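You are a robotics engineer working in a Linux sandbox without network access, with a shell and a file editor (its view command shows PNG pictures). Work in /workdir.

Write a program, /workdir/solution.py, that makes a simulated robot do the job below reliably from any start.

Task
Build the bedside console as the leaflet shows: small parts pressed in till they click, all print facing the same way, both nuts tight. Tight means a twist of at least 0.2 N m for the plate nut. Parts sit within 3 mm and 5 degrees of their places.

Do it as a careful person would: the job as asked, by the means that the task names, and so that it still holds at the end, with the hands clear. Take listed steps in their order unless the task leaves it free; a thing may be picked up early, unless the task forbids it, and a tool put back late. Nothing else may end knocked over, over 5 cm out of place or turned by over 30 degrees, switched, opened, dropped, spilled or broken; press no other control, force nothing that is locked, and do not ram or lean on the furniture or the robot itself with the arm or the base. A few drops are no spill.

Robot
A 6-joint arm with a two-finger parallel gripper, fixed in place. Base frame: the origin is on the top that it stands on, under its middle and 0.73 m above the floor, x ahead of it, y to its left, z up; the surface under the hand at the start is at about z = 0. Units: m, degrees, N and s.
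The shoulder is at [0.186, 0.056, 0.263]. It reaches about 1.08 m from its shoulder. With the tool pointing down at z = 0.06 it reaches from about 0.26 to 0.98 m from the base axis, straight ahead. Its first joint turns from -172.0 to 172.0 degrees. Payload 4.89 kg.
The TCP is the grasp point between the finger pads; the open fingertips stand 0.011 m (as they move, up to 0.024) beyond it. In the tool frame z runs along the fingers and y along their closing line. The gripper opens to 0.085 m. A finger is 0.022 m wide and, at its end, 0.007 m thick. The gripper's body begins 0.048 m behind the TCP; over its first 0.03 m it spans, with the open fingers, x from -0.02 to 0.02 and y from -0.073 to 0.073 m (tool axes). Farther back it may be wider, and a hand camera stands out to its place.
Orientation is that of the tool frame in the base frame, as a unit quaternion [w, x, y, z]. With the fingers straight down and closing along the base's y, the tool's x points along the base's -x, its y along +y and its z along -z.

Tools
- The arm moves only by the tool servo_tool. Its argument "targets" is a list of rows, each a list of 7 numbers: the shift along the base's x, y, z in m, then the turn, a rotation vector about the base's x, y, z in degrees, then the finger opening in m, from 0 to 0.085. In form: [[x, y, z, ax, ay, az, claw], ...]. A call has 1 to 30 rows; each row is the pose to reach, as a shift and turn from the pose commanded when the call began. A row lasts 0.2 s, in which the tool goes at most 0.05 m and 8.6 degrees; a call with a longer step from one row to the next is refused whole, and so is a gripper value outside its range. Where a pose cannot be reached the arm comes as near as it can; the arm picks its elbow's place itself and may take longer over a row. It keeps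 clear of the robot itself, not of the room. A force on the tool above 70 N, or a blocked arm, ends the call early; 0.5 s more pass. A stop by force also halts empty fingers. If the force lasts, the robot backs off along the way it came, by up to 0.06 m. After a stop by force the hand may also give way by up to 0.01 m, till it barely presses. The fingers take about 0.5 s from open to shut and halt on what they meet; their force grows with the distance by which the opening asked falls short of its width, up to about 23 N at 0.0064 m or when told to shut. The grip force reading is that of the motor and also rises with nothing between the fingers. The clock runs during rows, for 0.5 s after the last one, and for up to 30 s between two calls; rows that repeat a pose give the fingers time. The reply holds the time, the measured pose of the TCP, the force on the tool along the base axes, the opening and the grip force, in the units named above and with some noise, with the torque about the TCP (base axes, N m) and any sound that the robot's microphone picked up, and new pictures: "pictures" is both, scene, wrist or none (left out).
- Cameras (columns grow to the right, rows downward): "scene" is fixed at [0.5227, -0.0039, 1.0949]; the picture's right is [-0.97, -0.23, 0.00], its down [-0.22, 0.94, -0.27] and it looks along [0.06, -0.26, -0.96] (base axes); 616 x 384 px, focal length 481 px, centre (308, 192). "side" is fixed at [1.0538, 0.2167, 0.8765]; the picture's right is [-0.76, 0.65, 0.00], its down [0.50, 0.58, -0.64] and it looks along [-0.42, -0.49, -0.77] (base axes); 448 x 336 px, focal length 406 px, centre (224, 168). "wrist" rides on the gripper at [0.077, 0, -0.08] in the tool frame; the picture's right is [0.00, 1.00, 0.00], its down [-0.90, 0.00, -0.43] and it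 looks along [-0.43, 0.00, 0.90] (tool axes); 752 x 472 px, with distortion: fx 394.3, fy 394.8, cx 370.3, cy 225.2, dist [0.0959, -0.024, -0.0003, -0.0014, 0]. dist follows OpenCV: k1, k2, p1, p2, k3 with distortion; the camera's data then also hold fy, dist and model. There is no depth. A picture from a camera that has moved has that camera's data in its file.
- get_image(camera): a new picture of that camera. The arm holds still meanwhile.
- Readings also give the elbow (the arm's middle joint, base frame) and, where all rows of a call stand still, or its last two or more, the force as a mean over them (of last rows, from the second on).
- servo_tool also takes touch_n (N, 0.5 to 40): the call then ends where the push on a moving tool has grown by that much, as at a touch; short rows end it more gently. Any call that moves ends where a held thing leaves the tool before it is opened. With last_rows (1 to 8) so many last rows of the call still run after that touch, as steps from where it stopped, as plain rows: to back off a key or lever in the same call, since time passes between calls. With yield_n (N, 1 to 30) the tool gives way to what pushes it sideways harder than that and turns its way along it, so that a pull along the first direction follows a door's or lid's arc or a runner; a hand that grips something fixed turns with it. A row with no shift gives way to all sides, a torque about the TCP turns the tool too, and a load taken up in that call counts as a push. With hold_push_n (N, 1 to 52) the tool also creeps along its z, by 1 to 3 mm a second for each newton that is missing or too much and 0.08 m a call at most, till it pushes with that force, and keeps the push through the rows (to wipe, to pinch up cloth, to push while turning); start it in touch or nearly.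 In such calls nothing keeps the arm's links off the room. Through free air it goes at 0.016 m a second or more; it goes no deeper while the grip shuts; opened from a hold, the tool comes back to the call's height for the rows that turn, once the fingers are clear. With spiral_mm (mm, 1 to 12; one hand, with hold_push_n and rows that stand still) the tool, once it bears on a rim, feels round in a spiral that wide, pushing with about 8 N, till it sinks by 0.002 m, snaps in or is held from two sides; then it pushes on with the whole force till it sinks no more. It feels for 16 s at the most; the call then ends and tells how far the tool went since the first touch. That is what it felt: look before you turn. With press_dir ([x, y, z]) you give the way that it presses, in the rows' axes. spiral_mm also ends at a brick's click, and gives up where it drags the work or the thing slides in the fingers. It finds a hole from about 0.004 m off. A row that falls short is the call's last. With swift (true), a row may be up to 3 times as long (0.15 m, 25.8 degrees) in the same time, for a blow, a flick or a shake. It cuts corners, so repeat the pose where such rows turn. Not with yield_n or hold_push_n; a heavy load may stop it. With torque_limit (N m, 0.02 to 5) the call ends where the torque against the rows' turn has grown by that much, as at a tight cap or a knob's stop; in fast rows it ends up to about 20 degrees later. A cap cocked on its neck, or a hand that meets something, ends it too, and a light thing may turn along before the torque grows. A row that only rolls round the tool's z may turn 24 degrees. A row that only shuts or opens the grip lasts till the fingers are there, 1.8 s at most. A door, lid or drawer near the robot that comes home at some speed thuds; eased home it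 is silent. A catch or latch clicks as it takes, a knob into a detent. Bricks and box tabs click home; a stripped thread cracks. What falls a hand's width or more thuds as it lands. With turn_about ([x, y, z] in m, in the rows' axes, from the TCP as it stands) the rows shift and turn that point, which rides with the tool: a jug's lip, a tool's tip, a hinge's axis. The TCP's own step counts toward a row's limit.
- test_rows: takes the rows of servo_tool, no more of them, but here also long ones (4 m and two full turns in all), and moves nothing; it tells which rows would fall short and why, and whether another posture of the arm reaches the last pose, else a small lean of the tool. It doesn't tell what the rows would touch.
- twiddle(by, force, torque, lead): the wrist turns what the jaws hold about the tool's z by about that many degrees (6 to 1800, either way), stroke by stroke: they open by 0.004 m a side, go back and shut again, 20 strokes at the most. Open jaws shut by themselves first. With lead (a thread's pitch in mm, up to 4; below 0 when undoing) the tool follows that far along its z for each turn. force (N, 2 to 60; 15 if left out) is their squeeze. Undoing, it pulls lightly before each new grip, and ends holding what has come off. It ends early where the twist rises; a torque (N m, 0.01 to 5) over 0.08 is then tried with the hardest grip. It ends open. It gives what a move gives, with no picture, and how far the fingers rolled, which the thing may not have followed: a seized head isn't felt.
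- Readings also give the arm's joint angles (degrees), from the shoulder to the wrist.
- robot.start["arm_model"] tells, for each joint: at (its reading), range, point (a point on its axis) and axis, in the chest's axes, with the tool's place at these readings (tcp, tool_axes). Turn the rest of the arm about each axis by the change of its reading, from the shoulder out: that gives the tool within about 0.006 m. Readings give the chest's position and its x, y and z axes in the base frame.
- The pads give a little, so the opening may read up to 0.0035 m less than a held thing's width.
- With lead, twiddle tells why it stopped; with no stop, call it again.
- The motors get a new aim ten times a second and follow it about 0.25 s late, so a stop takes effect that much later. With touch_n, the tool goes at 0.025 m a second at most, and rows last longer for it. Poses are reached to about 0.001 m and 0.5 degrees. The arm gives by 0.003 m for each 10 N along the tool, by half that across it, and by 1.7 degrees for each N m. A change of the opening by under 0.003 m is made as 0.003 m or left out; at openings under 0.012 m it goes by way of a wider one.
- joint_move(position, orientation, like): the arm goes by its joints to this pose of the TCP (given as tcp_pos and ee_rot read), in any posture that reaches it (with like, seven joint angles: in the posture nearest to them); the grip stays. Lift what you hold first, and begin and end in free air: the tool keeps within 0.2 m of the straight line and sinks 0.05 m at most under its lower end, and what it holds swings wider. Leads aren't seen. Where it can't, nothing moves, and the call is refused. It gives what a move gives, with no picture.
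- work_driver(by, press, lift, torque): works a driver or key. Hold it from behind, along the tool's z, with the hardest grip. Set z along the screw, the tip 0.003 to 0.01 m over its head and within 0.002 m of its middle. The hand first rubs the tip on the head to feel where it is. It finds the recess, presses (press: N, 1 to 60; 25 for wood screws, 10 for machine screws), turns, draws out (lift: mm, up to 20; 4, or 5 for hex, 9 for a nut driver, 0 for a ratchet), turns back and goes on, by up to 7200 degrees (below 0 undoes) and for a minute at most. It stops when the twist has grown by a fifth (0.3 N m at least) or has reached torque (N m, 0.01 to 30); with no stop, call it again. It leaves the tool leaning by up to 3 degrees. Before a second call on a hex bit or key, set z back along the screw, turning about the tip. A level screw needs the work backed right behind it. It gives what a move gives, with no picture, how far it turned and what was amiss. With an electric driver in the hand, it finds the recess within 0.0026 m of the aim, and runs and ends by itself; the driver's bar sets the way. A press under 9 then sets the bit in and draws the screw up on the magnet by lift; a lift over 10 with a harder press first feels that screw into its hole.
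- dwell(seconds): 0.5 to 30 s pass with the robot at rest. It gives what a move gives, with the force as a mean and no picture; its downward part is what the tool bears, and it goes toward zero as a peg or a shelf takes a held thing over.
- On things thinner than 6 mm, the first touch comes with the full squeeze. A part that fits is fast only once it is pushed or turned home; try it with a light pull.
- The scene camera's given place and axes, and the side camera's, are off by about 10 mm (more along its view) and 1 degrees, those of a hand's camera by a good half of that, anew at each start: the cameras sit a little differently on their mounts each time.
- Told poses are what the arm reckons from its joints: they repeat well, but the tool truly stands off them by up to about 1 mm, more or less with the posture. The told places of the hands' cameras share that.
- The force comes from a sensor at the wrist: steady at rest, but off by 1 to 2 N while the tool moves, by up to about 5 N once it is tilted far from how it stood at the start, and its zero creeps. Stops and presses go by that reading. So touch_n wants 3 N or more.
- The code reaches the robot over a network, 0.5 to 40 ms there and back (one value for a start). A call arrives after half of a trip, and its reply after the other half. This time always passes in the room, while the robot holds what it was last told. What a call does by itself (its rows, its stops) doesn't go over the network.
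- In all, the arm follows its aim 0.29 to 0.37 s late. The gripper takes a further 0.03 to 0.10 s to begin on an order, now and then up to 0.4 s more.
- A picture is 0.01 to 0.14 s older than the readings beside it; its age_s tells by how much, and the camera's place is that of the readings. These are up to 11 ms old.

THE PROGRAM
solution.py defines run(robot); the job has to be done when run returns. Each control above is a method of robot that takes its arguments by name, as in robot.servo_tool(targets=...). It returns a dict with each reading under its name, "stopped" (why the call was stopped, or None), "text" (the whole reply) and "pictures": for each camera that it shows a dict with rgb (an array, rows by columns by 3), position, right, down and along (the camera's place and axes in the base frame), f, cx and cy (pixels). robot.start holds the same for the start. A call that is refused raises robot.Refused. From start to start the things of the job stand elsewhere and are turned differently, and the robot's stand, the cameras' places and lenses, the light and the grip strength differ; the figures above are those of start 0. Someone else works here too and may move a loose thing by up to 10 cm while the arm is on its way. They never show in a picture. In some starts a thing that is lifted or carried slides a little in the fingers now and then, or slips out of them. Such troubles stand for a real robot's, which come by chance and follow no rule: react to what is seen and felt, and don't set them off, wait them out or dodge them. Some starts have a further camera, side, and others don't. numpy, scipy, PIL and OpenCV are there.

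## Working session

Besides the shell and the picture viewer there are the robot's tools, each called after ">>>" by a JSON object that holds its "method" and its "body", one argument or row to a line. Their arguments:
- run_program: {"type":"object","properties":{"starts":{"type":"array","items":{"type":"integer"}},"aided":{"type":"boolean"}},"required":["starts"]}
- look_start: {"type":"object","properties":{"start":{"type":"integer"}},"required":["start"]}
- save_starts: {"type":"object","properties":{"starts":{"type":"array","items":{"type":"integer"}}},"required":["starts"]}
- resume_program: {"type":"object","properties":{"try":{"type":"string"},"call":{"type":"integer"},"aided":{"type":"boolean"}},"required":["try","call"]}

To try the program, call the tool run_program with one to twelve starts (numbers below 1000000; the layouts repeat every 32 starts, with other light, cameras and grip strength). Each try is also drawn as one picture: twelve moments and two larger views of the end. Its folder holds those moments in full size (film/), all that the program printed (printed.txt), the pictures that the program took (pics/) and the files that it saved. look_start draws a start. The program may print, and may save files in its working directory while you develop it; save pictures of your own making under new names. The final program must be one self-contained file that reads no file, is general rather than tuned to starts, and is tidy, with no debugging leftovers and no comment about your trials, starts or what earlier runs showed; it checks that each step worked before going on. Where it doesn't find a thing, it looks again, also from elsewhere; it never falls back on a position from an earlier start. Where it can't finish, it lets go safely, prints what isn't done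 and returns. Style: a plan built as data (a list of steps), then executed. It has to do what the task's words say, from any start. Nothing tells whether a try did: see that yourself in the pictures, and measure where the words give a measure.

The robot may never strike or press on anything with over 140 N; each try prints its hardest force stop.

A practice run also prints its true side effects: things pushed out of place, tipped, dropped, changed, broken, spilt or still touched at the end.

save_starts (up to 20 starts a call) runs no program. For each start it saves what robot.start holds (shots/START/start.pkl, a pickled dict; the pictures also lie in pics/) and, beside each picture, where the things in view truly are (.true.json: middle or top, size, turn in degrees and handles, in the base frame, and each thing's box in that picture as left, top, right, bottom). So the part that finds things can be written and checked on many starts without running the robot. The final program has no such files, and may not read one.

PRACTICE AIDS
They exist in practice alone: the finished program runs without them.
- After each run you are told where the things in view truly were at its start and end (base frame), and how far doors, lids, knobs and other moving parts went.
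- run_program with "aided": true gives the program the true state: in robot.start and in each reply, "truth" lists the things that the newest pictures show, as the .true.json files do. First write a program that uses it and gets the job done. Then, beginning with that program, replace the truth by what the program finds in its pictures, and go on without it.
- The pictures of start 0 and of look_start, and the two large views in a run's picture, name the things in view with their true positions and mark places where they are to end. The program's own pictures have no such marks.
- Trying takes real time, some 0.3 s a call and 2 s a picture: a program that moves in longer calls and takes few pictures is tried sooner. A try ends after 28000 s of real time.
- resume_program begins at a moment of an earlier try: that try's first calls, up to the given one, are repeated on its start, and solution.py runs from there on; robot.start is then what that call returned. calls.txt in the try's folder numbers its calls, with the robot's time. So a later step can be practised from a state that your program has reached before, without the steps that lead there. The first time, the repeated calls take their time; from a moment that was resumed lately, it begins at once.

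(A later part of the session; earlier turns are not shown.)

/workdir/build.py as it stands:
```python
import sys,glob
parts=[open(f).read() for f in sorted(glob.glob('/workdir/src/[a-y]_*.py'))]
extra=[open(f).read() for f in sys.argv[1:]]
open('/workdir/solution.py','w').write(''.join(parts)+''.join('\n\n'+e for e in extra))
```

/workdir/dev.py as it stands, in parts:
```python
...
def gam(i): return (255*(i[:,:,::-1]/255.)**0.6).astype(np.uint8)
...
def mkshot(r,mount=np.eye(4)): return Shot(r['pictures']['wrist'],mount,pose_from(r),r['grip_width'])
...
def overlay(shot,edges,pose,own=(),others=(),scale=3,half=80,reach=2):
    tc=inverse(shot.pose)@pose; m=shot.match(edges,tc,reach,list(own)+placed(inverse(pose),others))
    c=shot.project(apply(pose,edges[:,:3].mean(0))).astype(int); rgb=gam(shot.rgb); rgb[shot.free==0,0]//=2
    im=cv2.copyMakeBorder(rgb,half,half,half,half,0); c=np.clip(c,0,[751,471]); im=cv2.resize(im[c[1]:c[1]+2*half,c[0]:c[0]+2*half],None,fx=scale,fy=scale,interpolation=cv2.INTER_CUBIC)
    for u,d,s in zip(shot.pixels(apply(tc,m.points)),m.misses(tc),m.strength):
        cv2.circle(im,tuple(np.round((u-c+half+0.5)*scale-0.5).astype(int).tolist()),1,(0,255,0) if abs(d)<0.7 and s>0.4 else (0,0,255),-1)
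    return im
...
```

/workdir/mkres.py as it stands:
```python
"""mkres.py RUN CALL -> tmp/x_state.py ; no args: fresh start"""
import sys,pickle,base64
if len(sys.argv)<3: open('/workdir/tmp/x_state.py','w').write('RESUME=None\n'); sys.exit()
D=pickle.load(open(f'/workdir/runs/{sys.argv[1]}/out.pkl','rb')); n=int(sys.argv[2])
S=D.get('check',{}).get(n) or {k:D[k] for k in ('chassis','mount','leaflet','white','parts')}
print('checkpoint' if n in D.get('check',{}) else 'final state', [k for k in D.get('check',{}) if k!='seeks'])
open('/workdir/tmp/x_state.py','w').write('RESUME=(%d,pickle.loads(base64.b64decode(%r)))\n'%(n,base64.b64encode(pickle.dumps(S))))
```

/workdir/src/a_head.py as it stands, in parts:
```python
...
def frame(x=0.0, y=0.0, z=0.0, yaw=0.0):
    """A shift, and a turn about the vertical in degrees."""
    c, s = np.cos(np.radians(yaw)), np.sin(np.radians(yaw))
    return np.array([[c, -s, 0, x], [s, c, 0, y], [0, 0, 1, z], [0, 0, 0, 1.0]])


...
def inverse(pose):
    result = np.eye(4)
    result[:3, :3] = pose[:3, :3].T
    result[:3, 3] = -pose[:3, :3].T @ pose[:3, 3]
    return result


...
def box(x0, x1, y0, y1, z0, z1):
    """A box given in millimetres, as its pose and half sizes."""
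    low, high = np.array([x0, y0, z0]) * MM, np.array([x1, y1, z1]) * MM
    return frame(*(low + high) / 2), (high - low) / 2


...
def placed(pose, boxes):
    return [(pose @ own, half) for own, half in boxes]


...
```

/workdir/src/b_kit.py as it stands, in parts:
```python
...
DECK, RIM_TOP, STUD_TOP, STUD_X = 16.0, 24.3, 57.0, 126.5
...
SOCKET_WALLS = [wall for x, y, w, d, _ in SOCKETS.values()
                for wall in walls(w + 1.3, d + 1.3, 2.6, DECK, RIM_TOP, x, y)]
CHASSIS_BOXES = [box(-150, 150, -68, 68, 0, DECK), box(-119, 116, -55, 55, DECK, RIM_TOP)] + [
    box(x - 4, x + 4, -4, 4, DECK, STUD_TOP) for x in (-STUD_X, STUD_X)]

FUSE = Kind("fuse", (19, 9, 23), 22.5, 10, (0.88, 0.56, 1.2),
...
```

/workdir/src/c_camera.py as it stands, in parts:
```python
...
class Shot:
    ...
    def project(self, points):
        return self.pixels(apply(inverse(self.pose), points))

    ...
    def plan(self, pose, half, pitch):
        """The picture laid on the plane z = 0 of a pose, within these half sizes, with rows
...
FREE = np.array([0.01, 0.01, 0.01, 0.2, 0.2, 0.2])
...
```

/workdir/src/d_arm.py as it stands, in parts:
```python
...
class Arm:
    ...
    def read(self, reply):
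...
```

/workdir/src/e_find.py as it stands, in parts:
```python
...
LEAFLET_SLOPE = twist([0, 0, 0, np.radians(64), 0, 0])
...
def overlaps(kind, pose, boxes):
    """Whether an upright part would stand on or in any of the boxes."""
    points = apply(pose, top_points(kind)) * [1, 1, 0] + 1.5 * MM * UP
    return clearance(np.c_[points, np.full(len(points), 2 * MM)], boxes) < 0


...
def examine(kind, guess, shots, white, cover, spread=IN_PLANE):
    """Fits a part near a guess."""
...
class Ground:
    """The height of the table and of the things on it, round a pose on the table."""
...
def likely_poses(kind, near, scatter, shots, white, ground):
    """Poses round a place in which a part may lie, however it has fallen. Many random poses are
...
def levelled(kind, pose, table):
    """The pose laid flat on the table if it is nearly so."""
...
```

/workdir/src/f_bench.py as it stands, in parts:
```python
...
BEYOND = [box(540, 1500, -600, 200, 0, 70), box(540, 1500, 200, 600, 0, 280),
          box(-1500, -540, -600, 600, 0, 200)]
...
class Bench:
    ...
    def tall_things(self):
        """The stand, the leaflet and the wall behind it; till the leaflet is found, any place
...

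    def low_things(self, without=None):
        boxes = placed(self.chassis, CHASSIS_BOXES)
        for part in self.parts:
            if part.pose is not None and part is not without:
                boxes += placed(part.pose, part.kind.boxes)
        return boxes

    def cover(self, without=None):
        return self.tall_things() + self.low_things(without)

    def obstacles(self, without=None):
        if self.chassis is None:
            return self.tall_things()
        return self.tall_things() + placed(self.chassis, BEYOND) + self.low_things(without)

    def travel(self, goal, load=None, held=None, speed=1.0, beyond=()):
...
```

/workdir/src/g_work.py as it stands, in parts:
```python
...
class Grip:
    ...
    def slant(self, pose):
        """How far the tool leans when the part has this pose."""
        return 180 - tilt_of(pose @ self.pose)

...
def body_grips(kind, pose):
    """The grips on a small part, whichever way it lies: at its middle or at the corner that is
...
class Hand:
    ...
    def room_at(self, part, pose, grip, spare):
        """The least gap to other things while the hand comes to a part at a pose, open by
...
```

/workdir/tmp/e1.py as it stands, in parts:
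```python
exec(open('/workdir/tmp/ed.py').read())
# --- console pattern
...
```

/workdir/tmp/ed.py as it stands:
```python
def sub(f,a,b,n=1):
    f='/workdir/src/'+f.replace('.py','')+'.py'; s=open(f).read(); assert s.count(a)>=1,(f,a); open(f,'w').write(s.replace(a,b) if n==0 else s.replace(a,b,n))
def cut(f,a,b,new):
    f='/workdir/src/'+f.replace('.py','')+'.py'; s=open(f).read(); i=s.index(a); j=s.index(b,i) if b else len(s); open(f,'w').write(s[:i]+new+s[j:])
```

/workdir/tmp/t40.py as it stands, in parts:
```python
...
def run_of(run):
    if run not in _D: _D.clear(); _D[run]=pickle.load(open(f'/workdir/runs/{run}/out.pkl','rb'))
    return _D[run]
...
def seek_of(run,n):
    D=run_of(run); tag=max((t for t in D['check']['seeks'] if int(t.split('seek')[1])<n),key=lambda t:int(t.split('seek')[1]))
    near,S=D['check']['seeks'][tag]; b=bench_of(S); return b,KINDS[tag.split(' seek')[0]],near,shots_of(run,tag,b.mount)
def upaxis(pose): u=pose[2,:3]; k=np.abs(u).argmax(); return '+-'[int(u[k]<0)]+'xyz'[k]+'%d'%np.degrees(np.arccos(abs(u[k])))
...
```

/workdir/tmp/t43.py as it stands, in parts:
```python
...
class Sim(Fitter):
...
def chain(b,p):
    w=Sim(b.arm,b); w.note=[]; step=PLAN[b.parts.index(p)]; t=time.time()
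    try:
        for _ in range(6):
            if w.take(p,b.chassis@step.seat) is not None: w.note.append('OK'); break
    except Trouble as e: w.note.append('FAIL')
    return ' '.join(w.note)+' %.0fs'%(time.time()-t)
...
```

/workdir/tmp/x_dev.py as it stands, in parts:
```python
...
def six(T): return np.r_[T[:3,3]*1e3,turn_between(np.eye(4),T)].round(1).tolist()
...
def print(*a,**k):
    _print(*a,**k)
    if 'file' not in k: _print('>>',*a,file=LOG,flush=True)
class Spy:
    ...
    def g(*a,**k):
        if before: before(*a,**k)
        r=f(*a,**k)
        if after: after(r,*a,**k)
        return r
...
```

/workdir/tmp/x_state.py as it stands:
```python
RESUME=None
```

>>> {"method": "run_program", "body": {
  "starts": [2,27,5,13],
  "aided": true
}}

```text
start 2: the program ran to its end; ended at 2734 s after 1521 calls; force stops 0; side effects: none; picture: runs/029_start2/film.png
truly, at the start (base frame, m): teak surround middle [0.95, -0.068, 0.013], turned -1.0 degrees; face plate middle [0.327, -0.233, 0.012], turned -86.0 degrees; block battery middle [0.94, -0.335, 0.009], turned -98.0 degrees; relay middle [0.622, -0.365, 0.012], turned 173.0 degrees; relay middle [0.551, -0.378, 0.012], turned -125.0 degrees; fuse middle [0.788, -0.293, 0.012], turned -140.0 degrees; clock module middle [0.453, -0.39, 0.018], turned -5.0 degrees; charging module middle [0.936, -0.224, 0.018], turned 114.0 degrees; dimmer module middle [0.378, -0.038, 0.022], turned 52.0 degrees; white switch middle [0.551, -0.058, 0.019], turned 87.0 degrees; blue switch middle [0.676, -0.379, 0.019], turned -141.0 degrees; red switch middle [0.729, -0.006, 0.019], turned 125.0 degrees; green switch middle [0.668, -0.118, 0.019], turned -114.0 degrees; dimmer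 cap middle [0.184, -0.258, 0.009], turned -51.0 degrees; plate nut middle [0.182, -0.185, 0.01], turned -36.0 degrees; plate nut middle [0.198, -0.434, 0.01], turned -139.0 degrees
truly, at the end (base frame, m): teak surround middle [0.6, -0.229, 0.029], turned 0.0 degrees; face plate middle [0.6, -0.229, 0.054], turned -180.0 degrees; block battery middle [0.588, -0.264, 0.025], turned -179.0 degrees; relay middle [0.515, -0.264, 0.028], turned 180.0 degrees; relay middle [0.544, -0.264, 0.028], turned -179.0 degrees; fuse middle [0.5, -0.196, 0.027], turned -179.0 degrees; clock module middle [0.683, -0.264, 0.034], turned -180.0 degrees; charging module middle [0.632, -0.264, 0.034], turned -179.0 degrees; dimmer module middle [0.546, -0.196, 0.038], turned 0.0 degrees; white switch middle [0.701, -0.196, 0.035], turned -179.0 degrees; blue switch middle [0.665, -0.196, 0.035], turned -179.0 degrees; red switch middle [0.629, -0.196, 0.035], turned -179.0 degrees; green switch middle [0.593, -0.196, 0.035], turned -179.0 degrees; dimmer cap middle [0.546, -0.196, 0.059], turned 6.0 degrees; plate nut middle [0.473, -0.23, 0.055], turned 77.0 degrees; plate nut middle [0.727, -0.229, 0.055], turned -22.0 degrees
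fuse: DROP at [-90.6, 33.2, 51.2] w 0.000
block battery: DROP at [-50.4, 38.5, 80.5] w 0.000
relay: DROP at [54.1, 46.2, 51.2] w 0.000
relay: DROP at [63.1, 54.2, 66.0] w 0.000
clock module: DROP at [-49.2, 62.8, 49.6] w 0.000
charging module: DROP at [-32.4, 34.8, 62.1] w 0.000
white switch: DROP at [-47.7, -91.9, 64.3] w 0.000
blue switch: DROP at [-64.9, -33.4, 62.7] w 0.000
red switch: DROP at [-28.6, -33.7, 79.3] w 0.000
green switch: DROP at [-44.5, -84.7, 79.9] w 0.000
dimmer module: DROP at [65.5, -69.6, 43.4] w 0.000
teak surround: DROP at [-33.6, -5.7, 91.2] w 0.000
face plate: DROP at [95.3, 16.2, 97.8] w 0.000
dimmer cap: DROP at [161.2, 43.7, 71.6] w 0.000
plate nut: DROP at [-126.8, -0.0, 98.6] w 0.000
plate nut: DROP at [175.5, 34.7, 88.2] w 0.000
DONE
calls 1521 2733.9 2328

start 27: the program ran to its end; ended at 3178 s after 1851 calls; force stops 0; side effects: none; picture: runs/029_start27/film.png
truly, at the start (base frame, m): teak surround middle [0.763, 0.324, 0.013], turned -44.0 degrees; face plate middle [0.363, -0.035, 0.012], turned -44.0 degrees; block battery middle [0.78, 0.495, 0.009], turned -15.0 degrees; relay middle [0.497, -0.173, 0.012], turned 0.0 degrees; relay middle [0.543, -0.052, 0.012], turned 135.0 degrees; fuse middle [0.841, 0.42, 0.012], turned 133.0 degrees; clock module middle [0.771, 0.15, 0.018], turned -136.0 degrees; charging module middle [0.629, 0.047, 0.018], turned -15.0 degrees; dimmer module middle [0.452, 0.389, 0.022], turned 170.0 degrees; white switch middle [0.481, 0.318, 0.019], turned -31.0 degrees; blue switch middle [0.528, 0.357, 0.019], turned 109.0 degrees; red switch middle [0.405, 0.238, 0.019], turned 111.0 degrees; green switch middle [0.488, 0.468, 0.019], turned 132.0 degrees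; dimmer cap middle [0.387, 0.172, 0.009], turned -80.0 degrees; plate nut middle [0.392, -0.248, 0.01], turned 117.0 degrees; plate nut middle [0.311, -0.234, 0.01], turned 57.0 degrees
truly, at the end (base frame, m): teak surround middle [0.552, 0.156, 0.029], turned -135.0 degrees; face plate middle [0.553, 0.156, 0.054], turned -135.0 degrees; block battery middle [0.568, 0.123, 0.025], turned -135.0 degrees; relay middle [0.516, 0.071, 0.028], turned 45.0 degrees; relay middle [0.537, 0.092, 0.028], turned 45.0 degrees; fuse middle [0.54, 0.14, 0.021], turned -129.0 degrees; clock module middle [0.635, 0.19, 0.034], turned -135.0 degrees; charging module middle [0.599, 0.154, 0.034], turned -135.0 degrees; dimmer module middle [0.49, 0.141, 0.038], turned -135.0 degrees; white switch middle [0.6, 0.251, 0.035], turned -135.0 degrees; blue switch middle [0.574, 0.225, 0.035], turned -135.0 degrees; red switch middle [0.549, 0.2, 0.035], turned -135.0 degrees; green switch middle [0.524, 0.174, 0.035], turned -136.0 degrees; dimmer cap middle [0.49, 0.141, 0.059], turned -113.0 degrees; plate nut middle [0.462, 0.066, 0.055], turned 50.0 degrees; plate nut middle [0.642, 0.246, 0.055], turned -147.0 degrees
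fuse: DROP at [69.4, -23.1, 81.1] w 0.000
fuse: no grip reaches it
fuse: no grip reaches it
fuse: no grip reaches it
fuse: no grip reaches it
fuse: no grip reaches it
fuse: no grip reaches it
fuse: no grip reaches it
fuse: no grip reaches it
fuse: no grip reaches it
fuse: no grip reaches it
fuse: no grip reaches it
FAILED the fuse could not be mounted
block battery: DROP at [-184.0, 15.8, 81.5] w 0.000
relay: DROP at [72.1, 56.9, 50.7] w 0.000
relay: stopped in row 16: the held thing left the tool; the commanded pose is now the measured one
relay: DROP at [191.4, 145.2, 66.1] w 0.000
clock module: DROP at [-125.8, 107.3, 49.3] w 0.000
charging module: DROP at [-11.0, 77.2, 64.2] w 0.000
white switch: DROP at [-90.5, -86.2, 65.6] w 0.000
blue switch: DROP at [-64.4, -32.7, 63.1] w 0.000
red switch: DROP at [-23.3, -46.9, 65.7] w 0.000
green switch: DROP at [6.7, -32.8, 62.8] w 0.000
dimmer module: DROP at [54.6, -33.1, 63.2] w 0.000
dimmer module: things are not where they were
teak surround: DROP at [-128.1, 22.0, 91.8] w 0.000
face plate: DROP at [110.0, 20.8, 97.5] w 0.000
dimmer cap: DROP at [66.8, -62.1, 76.0] w 0.000
plate nut: DROP at [-126.2, 0.1, 87.9] w 0.000
plate nut: DROP at [126.4, -0.2, 88.2] w 0.000
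DONE
calls 1851 3177.5 2812

start 5: the program ran to its end; ended at 2674 s after 1561 calls; force stops 0; side effects: none; picture: runs/029_start5/film.png
truly, at the start (base frame, m): teak surround middle [0.852, -0.251, 0.013], turned -89.0 degrees; face plate middle [0.307, -0.201, 0.012], turned -100.0 degrees; block battery middle [0.981, -0.059, 0.009], turned -169.0 degrees; relay middle [0.64, -0.345, 0.012], turned 99.0 degrees; relay middle [0.733, -0.347, 0.012], turned -104.0 degrees; fuse middle [0.904, -0.029, 0.012], turned -164.0 degrees; clock module middle [0.512, -0.349, 0.018], turned 34.0 degrees; charging module middle [0.596, -0.124, 0.018], turned -113.0 degrees; dimmer module middle [0.659, -0.068, 0.022], turned 96.0 degrees; white switch middle [0.732, -0.09, 0.019], turned 105.0 degrees; blue switch middle [0.568, -0.064, 0.019], turned -169.0 degrees; red switch middle [0.443, -0.056, 0.019], turned -50.0 degrees; green switch middle [0.787, 0.035, 0.019], turned -148.0 degrees; dimmer cap middle [0.433, 0.008, 0.009], turned 15.0 degrees; plate nut middle [0.161, -0.289, 0.01], turned -132.0 degrees; plate nut middle [0.321, -0.477, 0.01], turned -25.0 degrees
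truly, at the end (base frame, m): teak surround middle [0.599, -0.229, 0.029], turned -180.0 degrees; face plate middle [0.598, -0.23, 0.054], turned 180.0 degrees; block battery middle [0.587, -0.265, 0.025], turned -179.0 degrees; relay middle [0.543, -0.265, 0.028], turned 1.0 degrees; relay middle [0.514, -0.265, 0.028], turned 180.0 degrees; fuse middle [0.499, -0.197, 0.027], turned -180.0 degrees; clock module middle [0.682, -0.265, 0.034], turned -180.0 degrees; charging module middle [0.631, -0.265, 0.034], turned -180.0 degrees; dimmer module middle [0.545, -0.197, 0.038], turned -1.0 degrees; white switch middle [0.7, -0.197, 0.035], turned 180.0 degrees; blue switch middle [0.664, -0.197, 0.035], turned -179.0 degrees; red switch middle [0.628, -0.197, 0.035], turned -180.0 degrees; green switch middle [0.592, -0.197, 0.035], turned -179.0 degrees; dimmer cap middle [0.545, -0.197, 0.059], turned -12.0 degrees; plate nut middle [0.472, -0.23, 0.055], turned 106.0 degrees; plate nut middle [0.726, -0.23, 0.055], turned 41.0 degrees
fuse: DROP at [-259.2, -165.3, 51.8] w 0.000
block battery: DROP at [-61.8, -6.0, 67.0] w 0.000
relay: DROP at [55.8, 35.3, 67.3] w 0.000
relay: things are not where they were
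relay: the fingers did not close on it as they should
relay: DROP at [-14.4, 75.8, 66.7] w 0.000
relay: things are not where they were
clock module: DROP at [-15.1, 76.7, 64.3] w 0.000
clock module: stopped in row 9: the held thing left the tool; the commanded pose is now the measured one
charging module: DROP at [-30.4, 21.7, 64.7] w 0.000
white switch: DROP at [-122.6, -98.2, 66.0] w 0.000
blue switch: DROP at [10.6, -142.9, 65.9] w 0.000
red switch: DROP at [-13.4, -48.6, 65.8] w 0.000
green switch: DROP at [6.9, -32.8, 81.0] w 0.000
dimmer module: DROP at [-6.4, -91.6, 65.6] w 0.000
teak surround: DROP at [-101.1, 11.4, 92.4] w 0.000
teak surround: things are not where they were
face plate: DROP at [159.2, 2.3, 83.4] w 0.000
dimmer cap: DROP at [73.4, -94.0, 72.2] w 0.000
plate nut: DROP at [-61.4, 75.4, 173.6] w 0.000
plate nut: DROP at [225.8, 74.7, 88.8] w 0.000
plate nut: stopped in row 5: the held thing left the tool; the commanded pose is now the measured one
DONE
calls 1561 2673.7 2307

start 13: the program ran to its end; ended at 2817 s after 1650 calls; force stops 0; side effects: none; picture: runs/029_start13/film.png
truly, at the start (base frame, m): teak surround middle [0.903, -0.331, 0.013], turned -87.0 degrees; face plate middle [0.331, -0.286, 0.012], turned -92.0 degrees; block battery middle [1.02, -0.255, 0.009], turned -177.0 degrees; relay middle [0.539, -0.152, 0.012], turned -98.0 degrees; relay middle [0.461, -0.445, 0.012], turned 75.0 degrees; fuse middle [0.813, -0.002, 0.012], turned -123.0 degrees; clock module middle [0.746, -0.403, 0.018], turned -41.0 degrees; charging module middle [0.58, -0.442, 0.018], turned 103.0 degrees; dimmer module middle [0.627, -0.112, 0.022], turned 65.0 degrees; white switch middle [0.49, -0.046,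 0.019], turned -164.0 degrees; blue switch middle [0.787, -0.163, 0.019], turned 86.0 degrees; red switch middle [0.722, -0.142, 0.019], turned 166.0 degrees; green switch middle [0.357, -0.077, 0.019], turned -91.0 degrees; dimmer cap middle [0.523, 0.043, 0.009], turned -152.0 degrees; plate nut middle [0.141, -0.41, 0.01], turned 63.0 degrees; plate nut middle [0.148, -0.332, 0.01], turned -92.0 degrees
truly, at the end (base frame, m): teak surround middle [0.6, -0.278, 0.029], turned 0.0 degrees; face plate middle [0.601, -0.278, 0.054], turned -180.0 degrees; block battery middle [0.588, -0.313, 0.025], turned -180.0 degrees; relay middle [0.515, -0.314, 0.028], turned -179.0 degrees; relay middle [0.544, -0.313, 0.028], turned 1.0 degrees; fuse middle [0.5, -0.246, 0.027], turned 180.0 degrees; clock module middle [0.683, -0.313, 0.034], turned -180.0 degrees; charging module middle [0.632, -0.313, 0.034], turned 180.0 degrees; dimmer module middle [0.546, -0.245, 0.038], turned 1.0 degrees; white switch middle [0.701, -0.245, 0.035], turned -179.0 degrees; blue switch middle [0.665, -0.245, 0.035], turned -180.0 degrees; red switch middle [0.629, -0.245, 0.035], turned 179.0 degrees; green switch middle [0.593, -0.245, 0.035], turned 180.0 degrees; dimmer cap middle [0.546, -0.245, 0.059], turned 169.0 degrees; plate nut middle [0.473, -0.279, 0.055], turned -51.0 degrees; plate nut middle [0.727, -0.278, 0.055], turned -171.0 degrees
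fuse: DROP at [-30.2, -94.7, 65.8] w 0.000
block battery: DROP at [-170.3, -78.5, 81.5] w 0.000
relay: DROP at [109.6, 127.0, 39.1] w 0.000
relay: DROP at [72.2, -12.2, 66.5] w 0.000
clock module: DROP at [-99.5, 56.6, 50.1] w 0.000
charging module: DROP at [-3.3, 114.1, 65.3] w 0.000
white switch: DROP at [-80.8, -60.9, 65.2] w 0.000
blue switch: DROP at [-118.8, -65.2, 80.4] w 0.000
blue switch: things are not where they were
red switch: DROP at [-29.0, -33.5, 79.6] w 0.000
green switch: DROP at [119.6, -129.3, 65.1] w 0.000
dimmer module: DROP at [2.2, -108.2, 65.7] w 0.000
teak surround: things are not where they were
teak surround: DROP at [-50.4, 4.8, 92.0] w 0.000
face plate: DROP at [54.2, 11.9, 98.0] w 0.000
dimmer cap: DROP at [44.1, -102.1, 72.5] w 0.000
plate nut: DROP at [-35.8, 48.4, 88.6] w 0.000
plate nut: DROP at [267.8, 92.0, 89.1] w 0.000
DONE
calls 1650 2816.7 2420
```

```bash
cd /workdir && python3 tmp/brief2.py 029 | cut -c1-260
```

```text
--- 029_start13 
fuse 85 g0 <DROP at [-30, -94, 65]> S#123(0.6,23,2 e2) g0
block145 g18 g0 <DROP at [-170, -78, 81]> S#198(0.64,45,180 e2) g45 S#236(0.65,47,90 e1) gX g45 S#272(NO 0.17,-8,131 e95) S#293(0.71,52,0 e1) g0
relay314 g0 <DROP at [109, 127, 39]> S#351(0.68,41,1 e1) g0
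relay370 g0 <DROP at [72, -12, 66]> S#410(NO 0.41,14,170 e70) S#431(NO 0.34,9,145 e70) S#574(NO 0.43,16,101 e132) S#596(0.62,37,180 e2) g45 S#637(0.66,39,90 e3) g45 S#677(0.71,36,1 e1) g0
clock696 g0 <DROP at [-99, 56, 50]> S#733(0.83,119,30 e1) g27 S#771(0.85,123,0 e2) g0
charg792 g0 <DROP at [-3, 114, 65]> S#830(0.78,66,0 e2) g0
white845 g0 <DROP at [-80, -60, 65]> S#884(0.68,71,0 e1) g0
blue 900 g0 <DROP at [-118, -65, 80]> S#937(0.83,99,0 e1) <things are not where they were> S#964(0.68,73,0 e2) g0
red s981 g0 <DROP at [-29, -33, 79]> S#1018(NO 0.31,6,88 e206) S#1039(0.59,52,90 e1) g45 S#1075(0.72,77,0 e2) g0
green1092 g0 <DROP at [119, -129, 65]> S#1129(0.73,79,0 e1) g0
dimme1150 g0 <DROP at [2, -108, 65]> S#1187(0.7,67,0 e1) g0
teak 1202 <things are not where they were> g0 <DROP at [-50, 4, 92]> S#1231(0.82,121,16 e2) g16 S#1255(0.81,125,0 e2) g0
face 1278 g0 <DROP at [54, 11, 98]> S#1303(0.79,70,13 e1) g13 S#1328(0.84,72,0 e1) g0
dimme1351 g0 <DROP at [44, -102, 72]> S#1389(0.74,40,0 e2) g0
plate1404 g9 g0 <DROP at [-35, 48, 88]> S#1454(0.74,41,0 e1) g0 T0.33
plate1523 g9 g0 <DROP at [267, 92, 89]> S#1579(0.7,37,0 e1) g0 T0.33 <>> DONE> <>> calls 1650 2816 2420>
--- 029_start2 
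fuse 81 g0 <DROP at [-90, 33, 51]> S#118(0.62,20,2 e2) g18 S#154(0.62,25,3 e2) g0
block176 g9 g0 <DROP at [-50, 38, 80]> S#226(0.73,54,0 e1) g0
relay245 g0 <DROP at [54, 46, 51]> S#283(0.68,44,90 e1) g0 S#319(0.66,41,90 e1) g45 S#356(0.7,42,1 e1) g0
relay373 g0 <DROP at [63, 54, 66]> S#409(0.7,35,2 e1) g0
clock429 g0 <DROP at [-49, 62, 49]> S#469(0.76,99,90 e1) g27 S#505(0.89,133,0 e1) g0
charg521 g0 <DROP at [-32, 34, 62]> S#557(0.81,65,20 e1) g3 S#594(0.8,65,0 e2) g0
white613 g0 <DROP at [-47, -91, 64]> S#649(0.72,72,0 e1) g0
blue 669 g0 <DROP at [-64, -33, 62]> S#705(0.63,52,98 e2) g17 S#743(0.64,58,91 e2) g45 S#781(0.84,100,0 e2) g0
red s802 g0 <DROP at [-28, -33, 79]> S#838(0.64,65,0 e2) g0
green856 g0 <DROP at [-44, -84, 79]> S#892(0.7,74,0 e2) g0
dimme910 g0 <DROP at [65, -69, 43]> S#946(0.74,78,0 e1) g0
teak 963 g0 <DROP at [-33, -5, 91]> S#989(0.81,118,25 e2) g25 S#1013(0.77,118,1 e1) g0
face 1036 g0 <DROP at [95, 16, 97]> S#1064(0.82,69,13 e1) g13 S#1089(0.86,75,0 e1) g0
dimme1116 g0 g0 <DROP at [161, 43, 71]> S#1167(0.77,43,0 e2) g0
plate1184 g0 <DROP at [-126, -0, 98]> S#1221(0.68,36,0 e5) g9 S#1257(0.8,46,0 e2) g0 T0.35
plate1326 g27 g0 <DROP at [175, 34, 88]> S#1376(0.72,26,154 e1) g27 S#1413(0.66,27,90 e1) g54 S#1451(0.74,41,0 e2) g0 T0.33 <>> DONE> <>> calls 1521 2733 2328>
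--- 029_start27 
fuse 84 g0 <DROP at [69, -23, 81]> S#121(0.62,16,90 e2) <no grip reaches it> S#144(0.65,18,88 e2) <no grip reaches it> S#167(0.65,18,89 e2) <no grip reaches it> S#190(0.65,18,89 e2) <no grip reaches it> S#213(0.63,17,87 e2) FAILED
block351 g0 <DROP at [-184, 15, 81]> S#390(0.85,66,0 e1) g9 g0
relay426 g0 <DROP at [72, 56, 50]> S#462(0.73,41,91 e1) g0 S#499(0.72,47,91 e1) g45 <row 16: the held thing left the tool> S#535(0.71,46,91 e2) g0 S#572(0.66,41,91 e2) g36 S#609(0.74,47,1 e2) g0
relay624 g0 <DROP at [191, 145, 66]> S#660(0.68,39,9 e2) g9 S#700(0.75,48,1 e1) g0
clock720 g0 <DROP at [-125, 107, 49]> S#757(0.94,135,0 e1) g0
charg778 g0 <DROP at [-11, 77, 64]> S#814(0.84,68,0 e1) g0 g0
white848 g0 <DROP at [-90, -86, 65]> S#885(0.79,89,0 e1) g0
blue 906 g0 <DROP at [-64, -32, 63]> S#945(0.61,42,111 e2) g9 S#981(0.75,72,90 e2) g45 S#1018(0.89,105,0 e1) g0
red s1038 g0 <DROP at [-23, -46, 65]> S#1075(0.67,64,90 e1) g45 S#1111(0.8,84,0 e1) g0
green1134 g0 <DROP at [6, -32, 62]> S#1170(0.78,88,0 e1) g0
dimme1188 g0 <DROP at [54, -33, 63]> S#1226(0.66,62,90 e1) <things are not where they were> S#1257(0.79,45,1 e2) g54 S#1294(0.76,81,0 e1) g0
teak 1315 g0 <DROP at [-128, 22, 91]> S#1339(0.71,95,25 e23) g25 S#1363(0.89,112,0 e1) g0
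face 1390 g0 <DROP at [110, 20, 97]> S#1415(0.85,72,17 e1) g17 S#1440(0.84,73,0 e2) g0
dimme1466 g0 <DROP at [66, -62, 76]> S#1503(0.81,47,0 e2) g0
plate1519 g0 <DROP at [-126, 0, 87]> S#1556(0.67,30,90 e1) g0 S#1592(0.69,30,90 e1) g54 S#1628(0.79,44,0 e1) g0 T0.35
plate1709 g0 <DROP at [126, -0, 88]> S#1747(0.74,40,0 e2) g0 T0.07 T0.32 <>> DONE> <>> calls 1851 3177 2812>
--- 029_start5 
fuse 86 g0 <DROP at [-259, -165, 51]> S#124(0.68,31,0 e2) g0
block142 g9 g0 <DROP at [-61, -6, 67]> S#192(0.69,54,1 e1) g1
relay211 g0 <DROP at [55, 35, 67]> S#248(0.5,22,106 e98) <things are not where they were> <f. did not close on it as they should> S#285(0.7,42,91 e2) g0 S#323(0.72,47,91 e2) g45 S#360(0.67,40,1 e2) g0
relay376 g0 <DROP at [-14, 75, 66]> S#413(0.72,41,1 e2) <things are not where they were> S#440(0.72,41,2 e2) g9 g0
clock474 g0 <DROP at [-15, 76, 64]> S#510(0.86,131,19 e1) g18 <row 9: the held thing left the tool> S#546(0.88,131,0 e2) g0
charg562 g0 <DROP at [-30, 21, 64]> S#598(0.81,62,43 e1) g0 S#635(0.8,64,0 e2) g0
white651 g0 <DROP at [-122, -98, 66]> S#690(0.66,52,90 e2) g45 S#733(0.78,87,0 e2) g0
blue 755 g0 <DROP at [10, -142, 65]> S#791(0.86,105,0 e2) g0
red s808 g0 <DROP at [-13, -48, 65]> S#847(0.56,47,90 e3) g45 S#883(0.76,81,0 e2) g0
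green909 g0 <DROP at [6, -32, 81]> S#947(0.62,54,90 e2) g27 S#983(0.76,84,0 e2) g0
dimme999 g0 <DROP at [-6, -91, 65]> S#1036(0.72,75,0 e2) g0
teak 1053 g0 <DROP at [-101, 11, 92]> S#1077(0.61,74,25 e58) <things are not where they were> g25 S#1107(0.86,103,0 e2) g0
face 1136 g0 <DROP at [159, 2, 83]> S#1164(0.84,71,14 e2) g14 S#1188(0.82,64,0 e2) g0
dimme1213 g0 <DROP at [73, -94, 72]> S#1249(0.75,41,1 e2) g0
plate1265 g0 <DROP at [-61, 75, 173]> S#1306(0.74,40,0 e2) g0 T0.31
plate1390 g9 g0 <DROP at [225, 74, 88]> S#1444(0.73,40,0 e2) g0 <row 5: the held thing left the tool> S#1482(0.72,38,0 e2) g0 T0.3 <>> DONE> <>> calls 1561 2673 2307>
```

```bash
cd /workdir && cp -r src tmp/src_v2 && cat > tmp/e2.py <<'E'
exec(open('/workdir/tmp/ed.py').read())
sub('b_kit','''CHASSIS_BOXES = [box(-150, 150, -68, 68, 0, DECK), box(-119, 116, -55, 55, DECK, RIM_TOP)] + [
    box(x - 4, x + 4, -4, 4, DECK, STUD_TOP) for x in (-STUD_X, STUD_X)]
''','''SOCKET_BLOCK = [box(-119, 116, -55, 55, DECK, RIM_TOP)]
CHASSIS_BOXES = [box(-150, 150, -68, 68, 0, DECK)] + [
    box(x - 4, x + 4, -4, 4, DECK, STUD_TOP) for x in (-STUD_X, STUD_X)]
''')
sub('f_bench','''    def low_things(self, without=None):
        boxes = placed(self.chassis, CHASSIS_BOXES)
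''','''    def low_things(self, without=None, sockets=SOCKET_BLOCK):
        boxes = placed(self.chassis, CHASSIS_BOXES + sockets)
''')
sub('f_bench','''        return self.tall_things() + placed(self.chassis, BEYOND) + self.low_things(without)
''','''        among_sockets = without is not None and overlaps(
            without.kind, without.pose, placed(self.chassis, CHASSIS_BOXES))
        return (self.tall_things() + placed(self.chassis, BEYOND)
                + self.low_things(without, SOCKET_WALLS if among_sockets else SOCKET_BLOCK))
''')
E
python3 tmp/e2.py; cat > tmp/t47.py <<'E'
import sys; sys.argv.append('x')
exec(open('/workdir/tmp/t43.py').read())
def found(run,n):
    b,kind,near,shots=seek_of(run,n); close=shots[3:] or shots; ground=Ground(frame(*near[:2,3],b.chassis[2,3]),b.low_things()); cover=b.cover()
    wide=[examine(kind,g,shots[:3],b.white,cover,FREE) for g in likely_poses(kind,near,0.045,shots[:3],b.white,ground)]; best=max(wide,key=lambda s:s.weight)
    F=[examine(kind,g,close,b.white,cover,FREE) for g in likely_poses(kind,best.pose,0.01,close,b.white,ground)]; F.sort(key=lambda s:-s.weight)
    p=next(p for p in b.parts if p.kind is kind and p.pose is None); p.pose=levelled(kind,F[0].pose,ground.table)
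    cv2.imwrite('tmp/m1.png',np.hstack([overlay(s,kind.edges,p.pose,scale=2,half=80) for s in close])); return b,p
b,p=found('029_start27',144); print(six(inverse(b.chassis)@p.pose),upaxis(p.pose)); at=p.pose
w=Sim(b.arm,b); G=body_grips(p.kind,p.pose); print(sorted(((round(w.room_at(p,p.pose,g,0.006)*1e3,1),round(g.slant(p.pose)),round(g.width,3),round(g.cost,1)) for g in G),reverse=True)[:5])
print(chain(b,p))
E
python3 tmp/t47.py
```

```text
[18.18 14.57 19.92 88.11  6.26  5.36] +y1
[(np.float64(2.2), 1, np.float64(0.024), np.float64(2.2)), (np.float64(2.2), 1, np.float64(0.024), np.float64(2.2)), (np.float64(2.2), 1, np.float64(0.024), np.float64(1.4)), (np.float64(2.2), 1, np.float64(0.024), np.float64(1.4)), (np.float64(1.9), 9, np.float64(0.024), np.float64(1.4))]
fuse 1/6 ->+y0@1 fuse 27/6 ->+z0@63 fuse 0/16 OK 7s
```

View /workdir/tmp/m1.png

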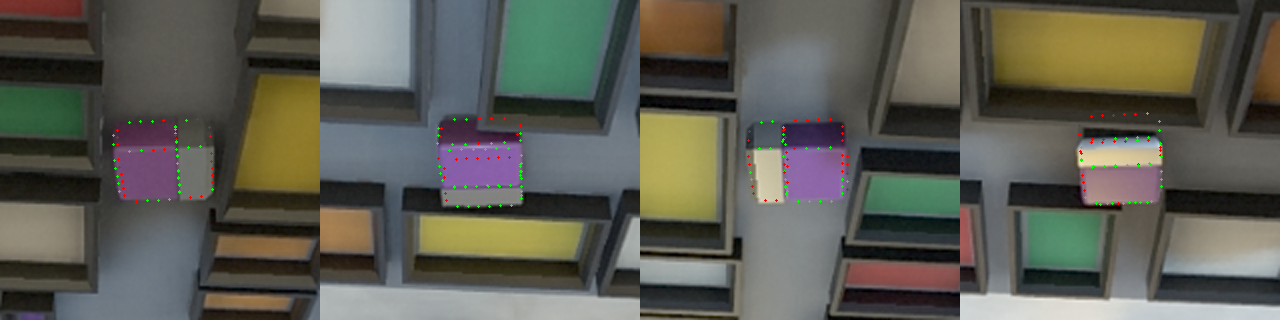

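```bash
cd /workdir && grep -n "search\|seek" runs/029_start27/log.txt | head -4 | cut -c1-150; python3 mkres.py 029_start27 $(grep -m1 "  search #" runs/029_start27/log.txt | sed 's/.*#\([0-9]*\).*/\1/') | cut -c1-100; python3 build.py tmp/x_dev.py tmp/x_state.py
```

```text
6:  search #98 ['fuse']
7:  seek #121 fuse True [(0.62, 16, 90), (0.61, 16, 88), (0.55, 13, 89)] ([1.3, -0.2, -1.1], -0.4, 'tilt', 90, 90) at [18.3, 14.8, 20.3]
10:  search #121 ['fuse']
11:  seek #144 fuse True [(0.65, 18, 88), (0.66, 17, 88), (0.5, 11, 89)] ([1.0, -0.2, -1.2], 1.5, 'tilt', 88, 90) at [18.2, 14.6, 19.9]
checkpoint [84, 98, 121, 144, 167, 190, 213, 236, 259, 282, 305, 328, 351, 367, 426, 439, 476, 511, 
```

>>> {"method": "resume_program", "body": {
  "try": "029_start27",
  "call": 98,
  "aided": true
}}

```text
start 27: the program ran to its end; ended at 1168 s after 508 calls; force stops 0; side effects: none; picture: runs/030_start27/film.png
truly, at the start (base frame, m): teak surround middle [0.763, 0.324, 0.013], turned -44.0 degrees; face plate middle [0.363, -0.035, 0.012], turned -44.0 degrees; block battery middle [0.78, 0.495, 0.009], turned -15.0 degrees; relay middle [0.497, -0.173, 0.012], turned 0.0 degrees; relay middle [0.543, -0.052, 0.012], turned 135.0 degrees; fuse middle [0.841, 0.42, 0.012], turned 133.0 degrees; clock module middle [0.771, 0.15, 0.018], turned -136.0 degrees; charging module middle [0.629, 0.047, 0.018], turned -15.0 degrees; dimmer module middle [0.452, 0.389, 0.022], turned 170.0 degrees; white switch middle [0.481, 0.318, 0.019], turned -31.0 degrees; blue switch middle [0.528, 0.357, 0.019], turned 109.0 degrees; red switch middle [0.405, 0.238, 0.019], turned 111.0 degrees; green switch middle [0.488, 0.468, 0.019], turned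 132.0 degrees; dimmer cap middle [0.387, 0.172, 0.009], turned -80.0 degrees; plate nut middle [0.392, -0.248, 0.01], turned 117.0 degrees; plate nut middle [0.311, -0.234, 0.01], turned 57.0 degrees
truly, at the end (base frame, m): teak surround middle [0.552, 0.155, 0.029], turned -135.0 degrees; face plate middle [0.552, 0.155, 0.054], turned -135.0 degrees; block battery middle [0.568, 0.122, 0.025], turned -135.0 degrees; relay middle [0.516, 0.071, 0.028], turned 45.0 degrees; relay middle [0.537, 0.091, 0.028], turned -135.0 degrees; fuse middle [0.458, 0.108, 0.027], turned 45.0 degrees; clock module middle [0.635, 0.189, 0.034], turned -135.0 degrees; charging module middle [0.599, 0.153, 0.034], turned -134.0 degrees; dimmer module middle [0.49, 0.141, 0.038], turned 135.0 degrees; white switch middle [0.6, 0.25, 0.035], turned -135.0 degrees; blue switch middle [0.575, 0.225, 0.035], turned -135.0 degrees; red switch middle [0.549, 0.199, 0.035], turned -134.0 degrees; green switch middle [0.524, 0.174, 0.035], turned -135.0 degrees; dimmer cap middle [0.49, 0.141, 0.059], turned -78.0 degrees; plate nut middle [0.462, 0.066, 0.055], turned 20.0 degrees; plate nut middle [0.642, 0.245, 0.055], turned -81.0 degrees
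DONE
calls 606 1167.9 1089
```

```bash
cd /workdir && cat > tmp/t48.py <<'E'
__name__='x'
exec(open('/workdir/tmp/t40.py').read())
D=run_of('029_start5'); ims=[]
for name in ('fuse','relay','dimmer module','dimmer cap','block battery','plate nut'):
    row=[]
    for r in D['out']:
        if r['tag'].startswith(name+' seek') and len(row)<14:
            q=dict(r); q['pictures']={k:dict(p,rgb=cv2.imdecode(p['rgb'],1)) for k,p in r['pictures'].items()}; s=mkshot(q,D['mount'])
            T=[t for t in r.get('truth',[]) if t['name']==name]
            if not T: continue
            t=min(T,key=lambda t:np.linalg.norm(np.array(t['centre'])-s.eye)); d=np.linalg.norm(np.array(t['centre'])-s.eye)
            if d>0.21: continue
            c=s.project(np.array(t['centre'])).astype(int); im=cv2.copyMakeBorder(gam(s.rgb),70,70,70,70,0)[c[1]:c[1]+140,c[0]:c[0]+140]
            row.append(cv2.resize(im,(250,250),interpolation=cv2.INTER_CUBIC))
    row=row[-4:]; ims.append(np.hstack(row+[np.zeros((250,250,3),np.uint8)]*(4-len(row))))
cv2.imwrite('tmp/m1.png',np.vstack(ims))
# leaflet
best=None
for r in D['out'][:30]:
    q=dict(r); q['pictures']={k:dict(p,rgb=cv2.imdecode(p['rgb'],1)) for k,p in r['pictures'].items()}; s=mkshot(q,D['mount'])
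    im,cov=s.plan(D['leaflet']@LEAFLET_SLOPE@frame(y=0.15),(0.215,0.15),0.0004)
    m=cov.mean()/np.linalg.norm(s.eye-D['leaflet'][:3,3])**0.3
    if best is None or m>best[0]: best=m,im
cv2.imwrite('tmp/m2.png',gam(best[1][::-1]))
E
python3 tmp/t48.py; ls tmp/*.png pics | head -30
```

```text
tmp/m1.png
tmp/m2.png

pics:Traceback (most recent call last):
  File "/workdir/tmp/t48.py", line 14, in <module>
    row.append(cv2.resize(im,(250,250),interpolation=cv2.INTER_CUBIC))
               ~~~~~~~~~~^^^^^^^^^^^^^^^^^^^^^^^^^^^^^^^^^^^^^^^^^^^^
cv2.error: OpenCV(4.12.0) /io/opencv/modules/imgproc/src/resize.cpp:4208: error: (-215:Assertion failed) !ssize.empty() in function 'resize'
```

View /workdir/tmp/m1.png

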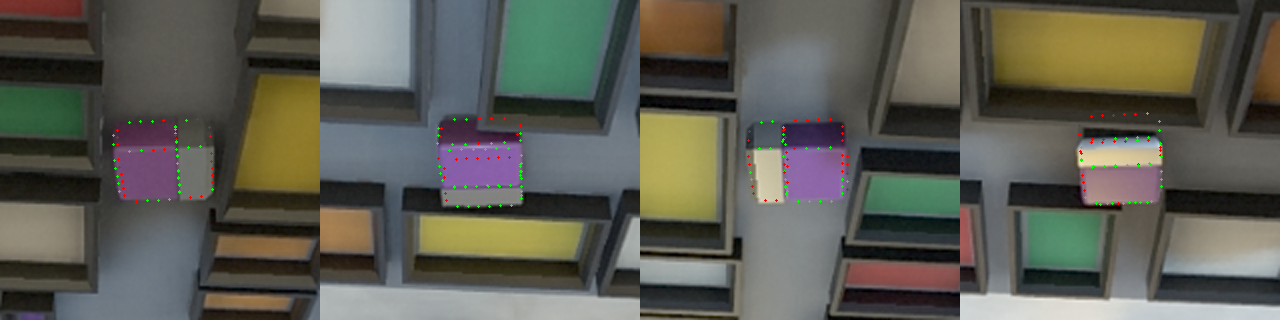

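View /workdir/tmp/m2.png

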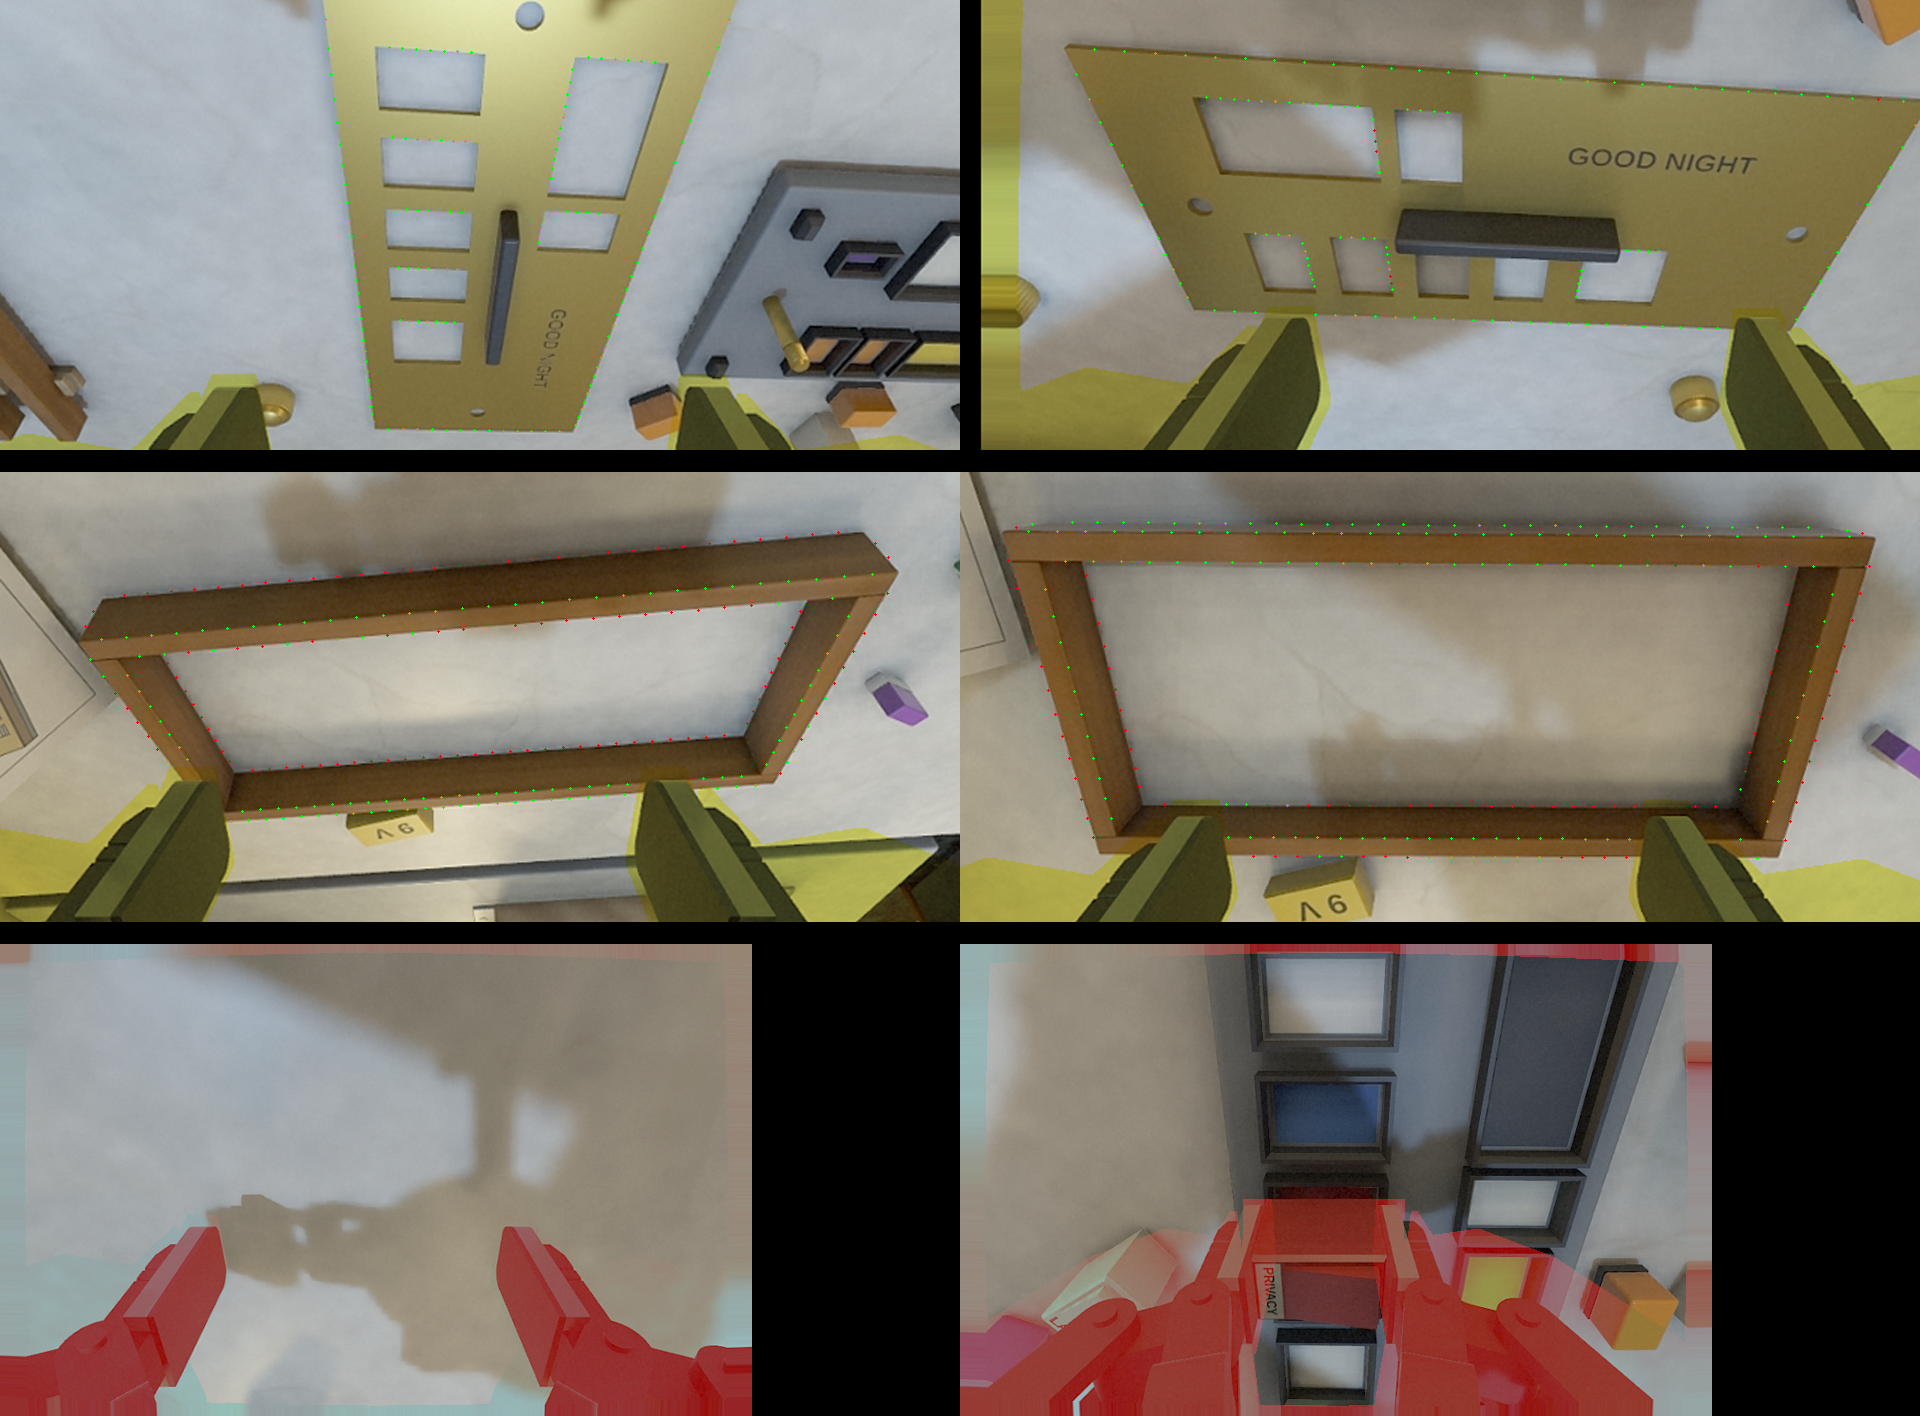

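```bash
cd /workdir && sed -i 's/            c=s.project(np.array(t\[.centre.\])).astype(int); im=/            c=s.project(np.array(t["centre"])).astype(int)\n            if not (0<c[0]<750 and 0<c[1]<470): continue\n            im=/' tmp/t48.py && python3 tmp/t48.py && echo ok
```

```text
ok
```

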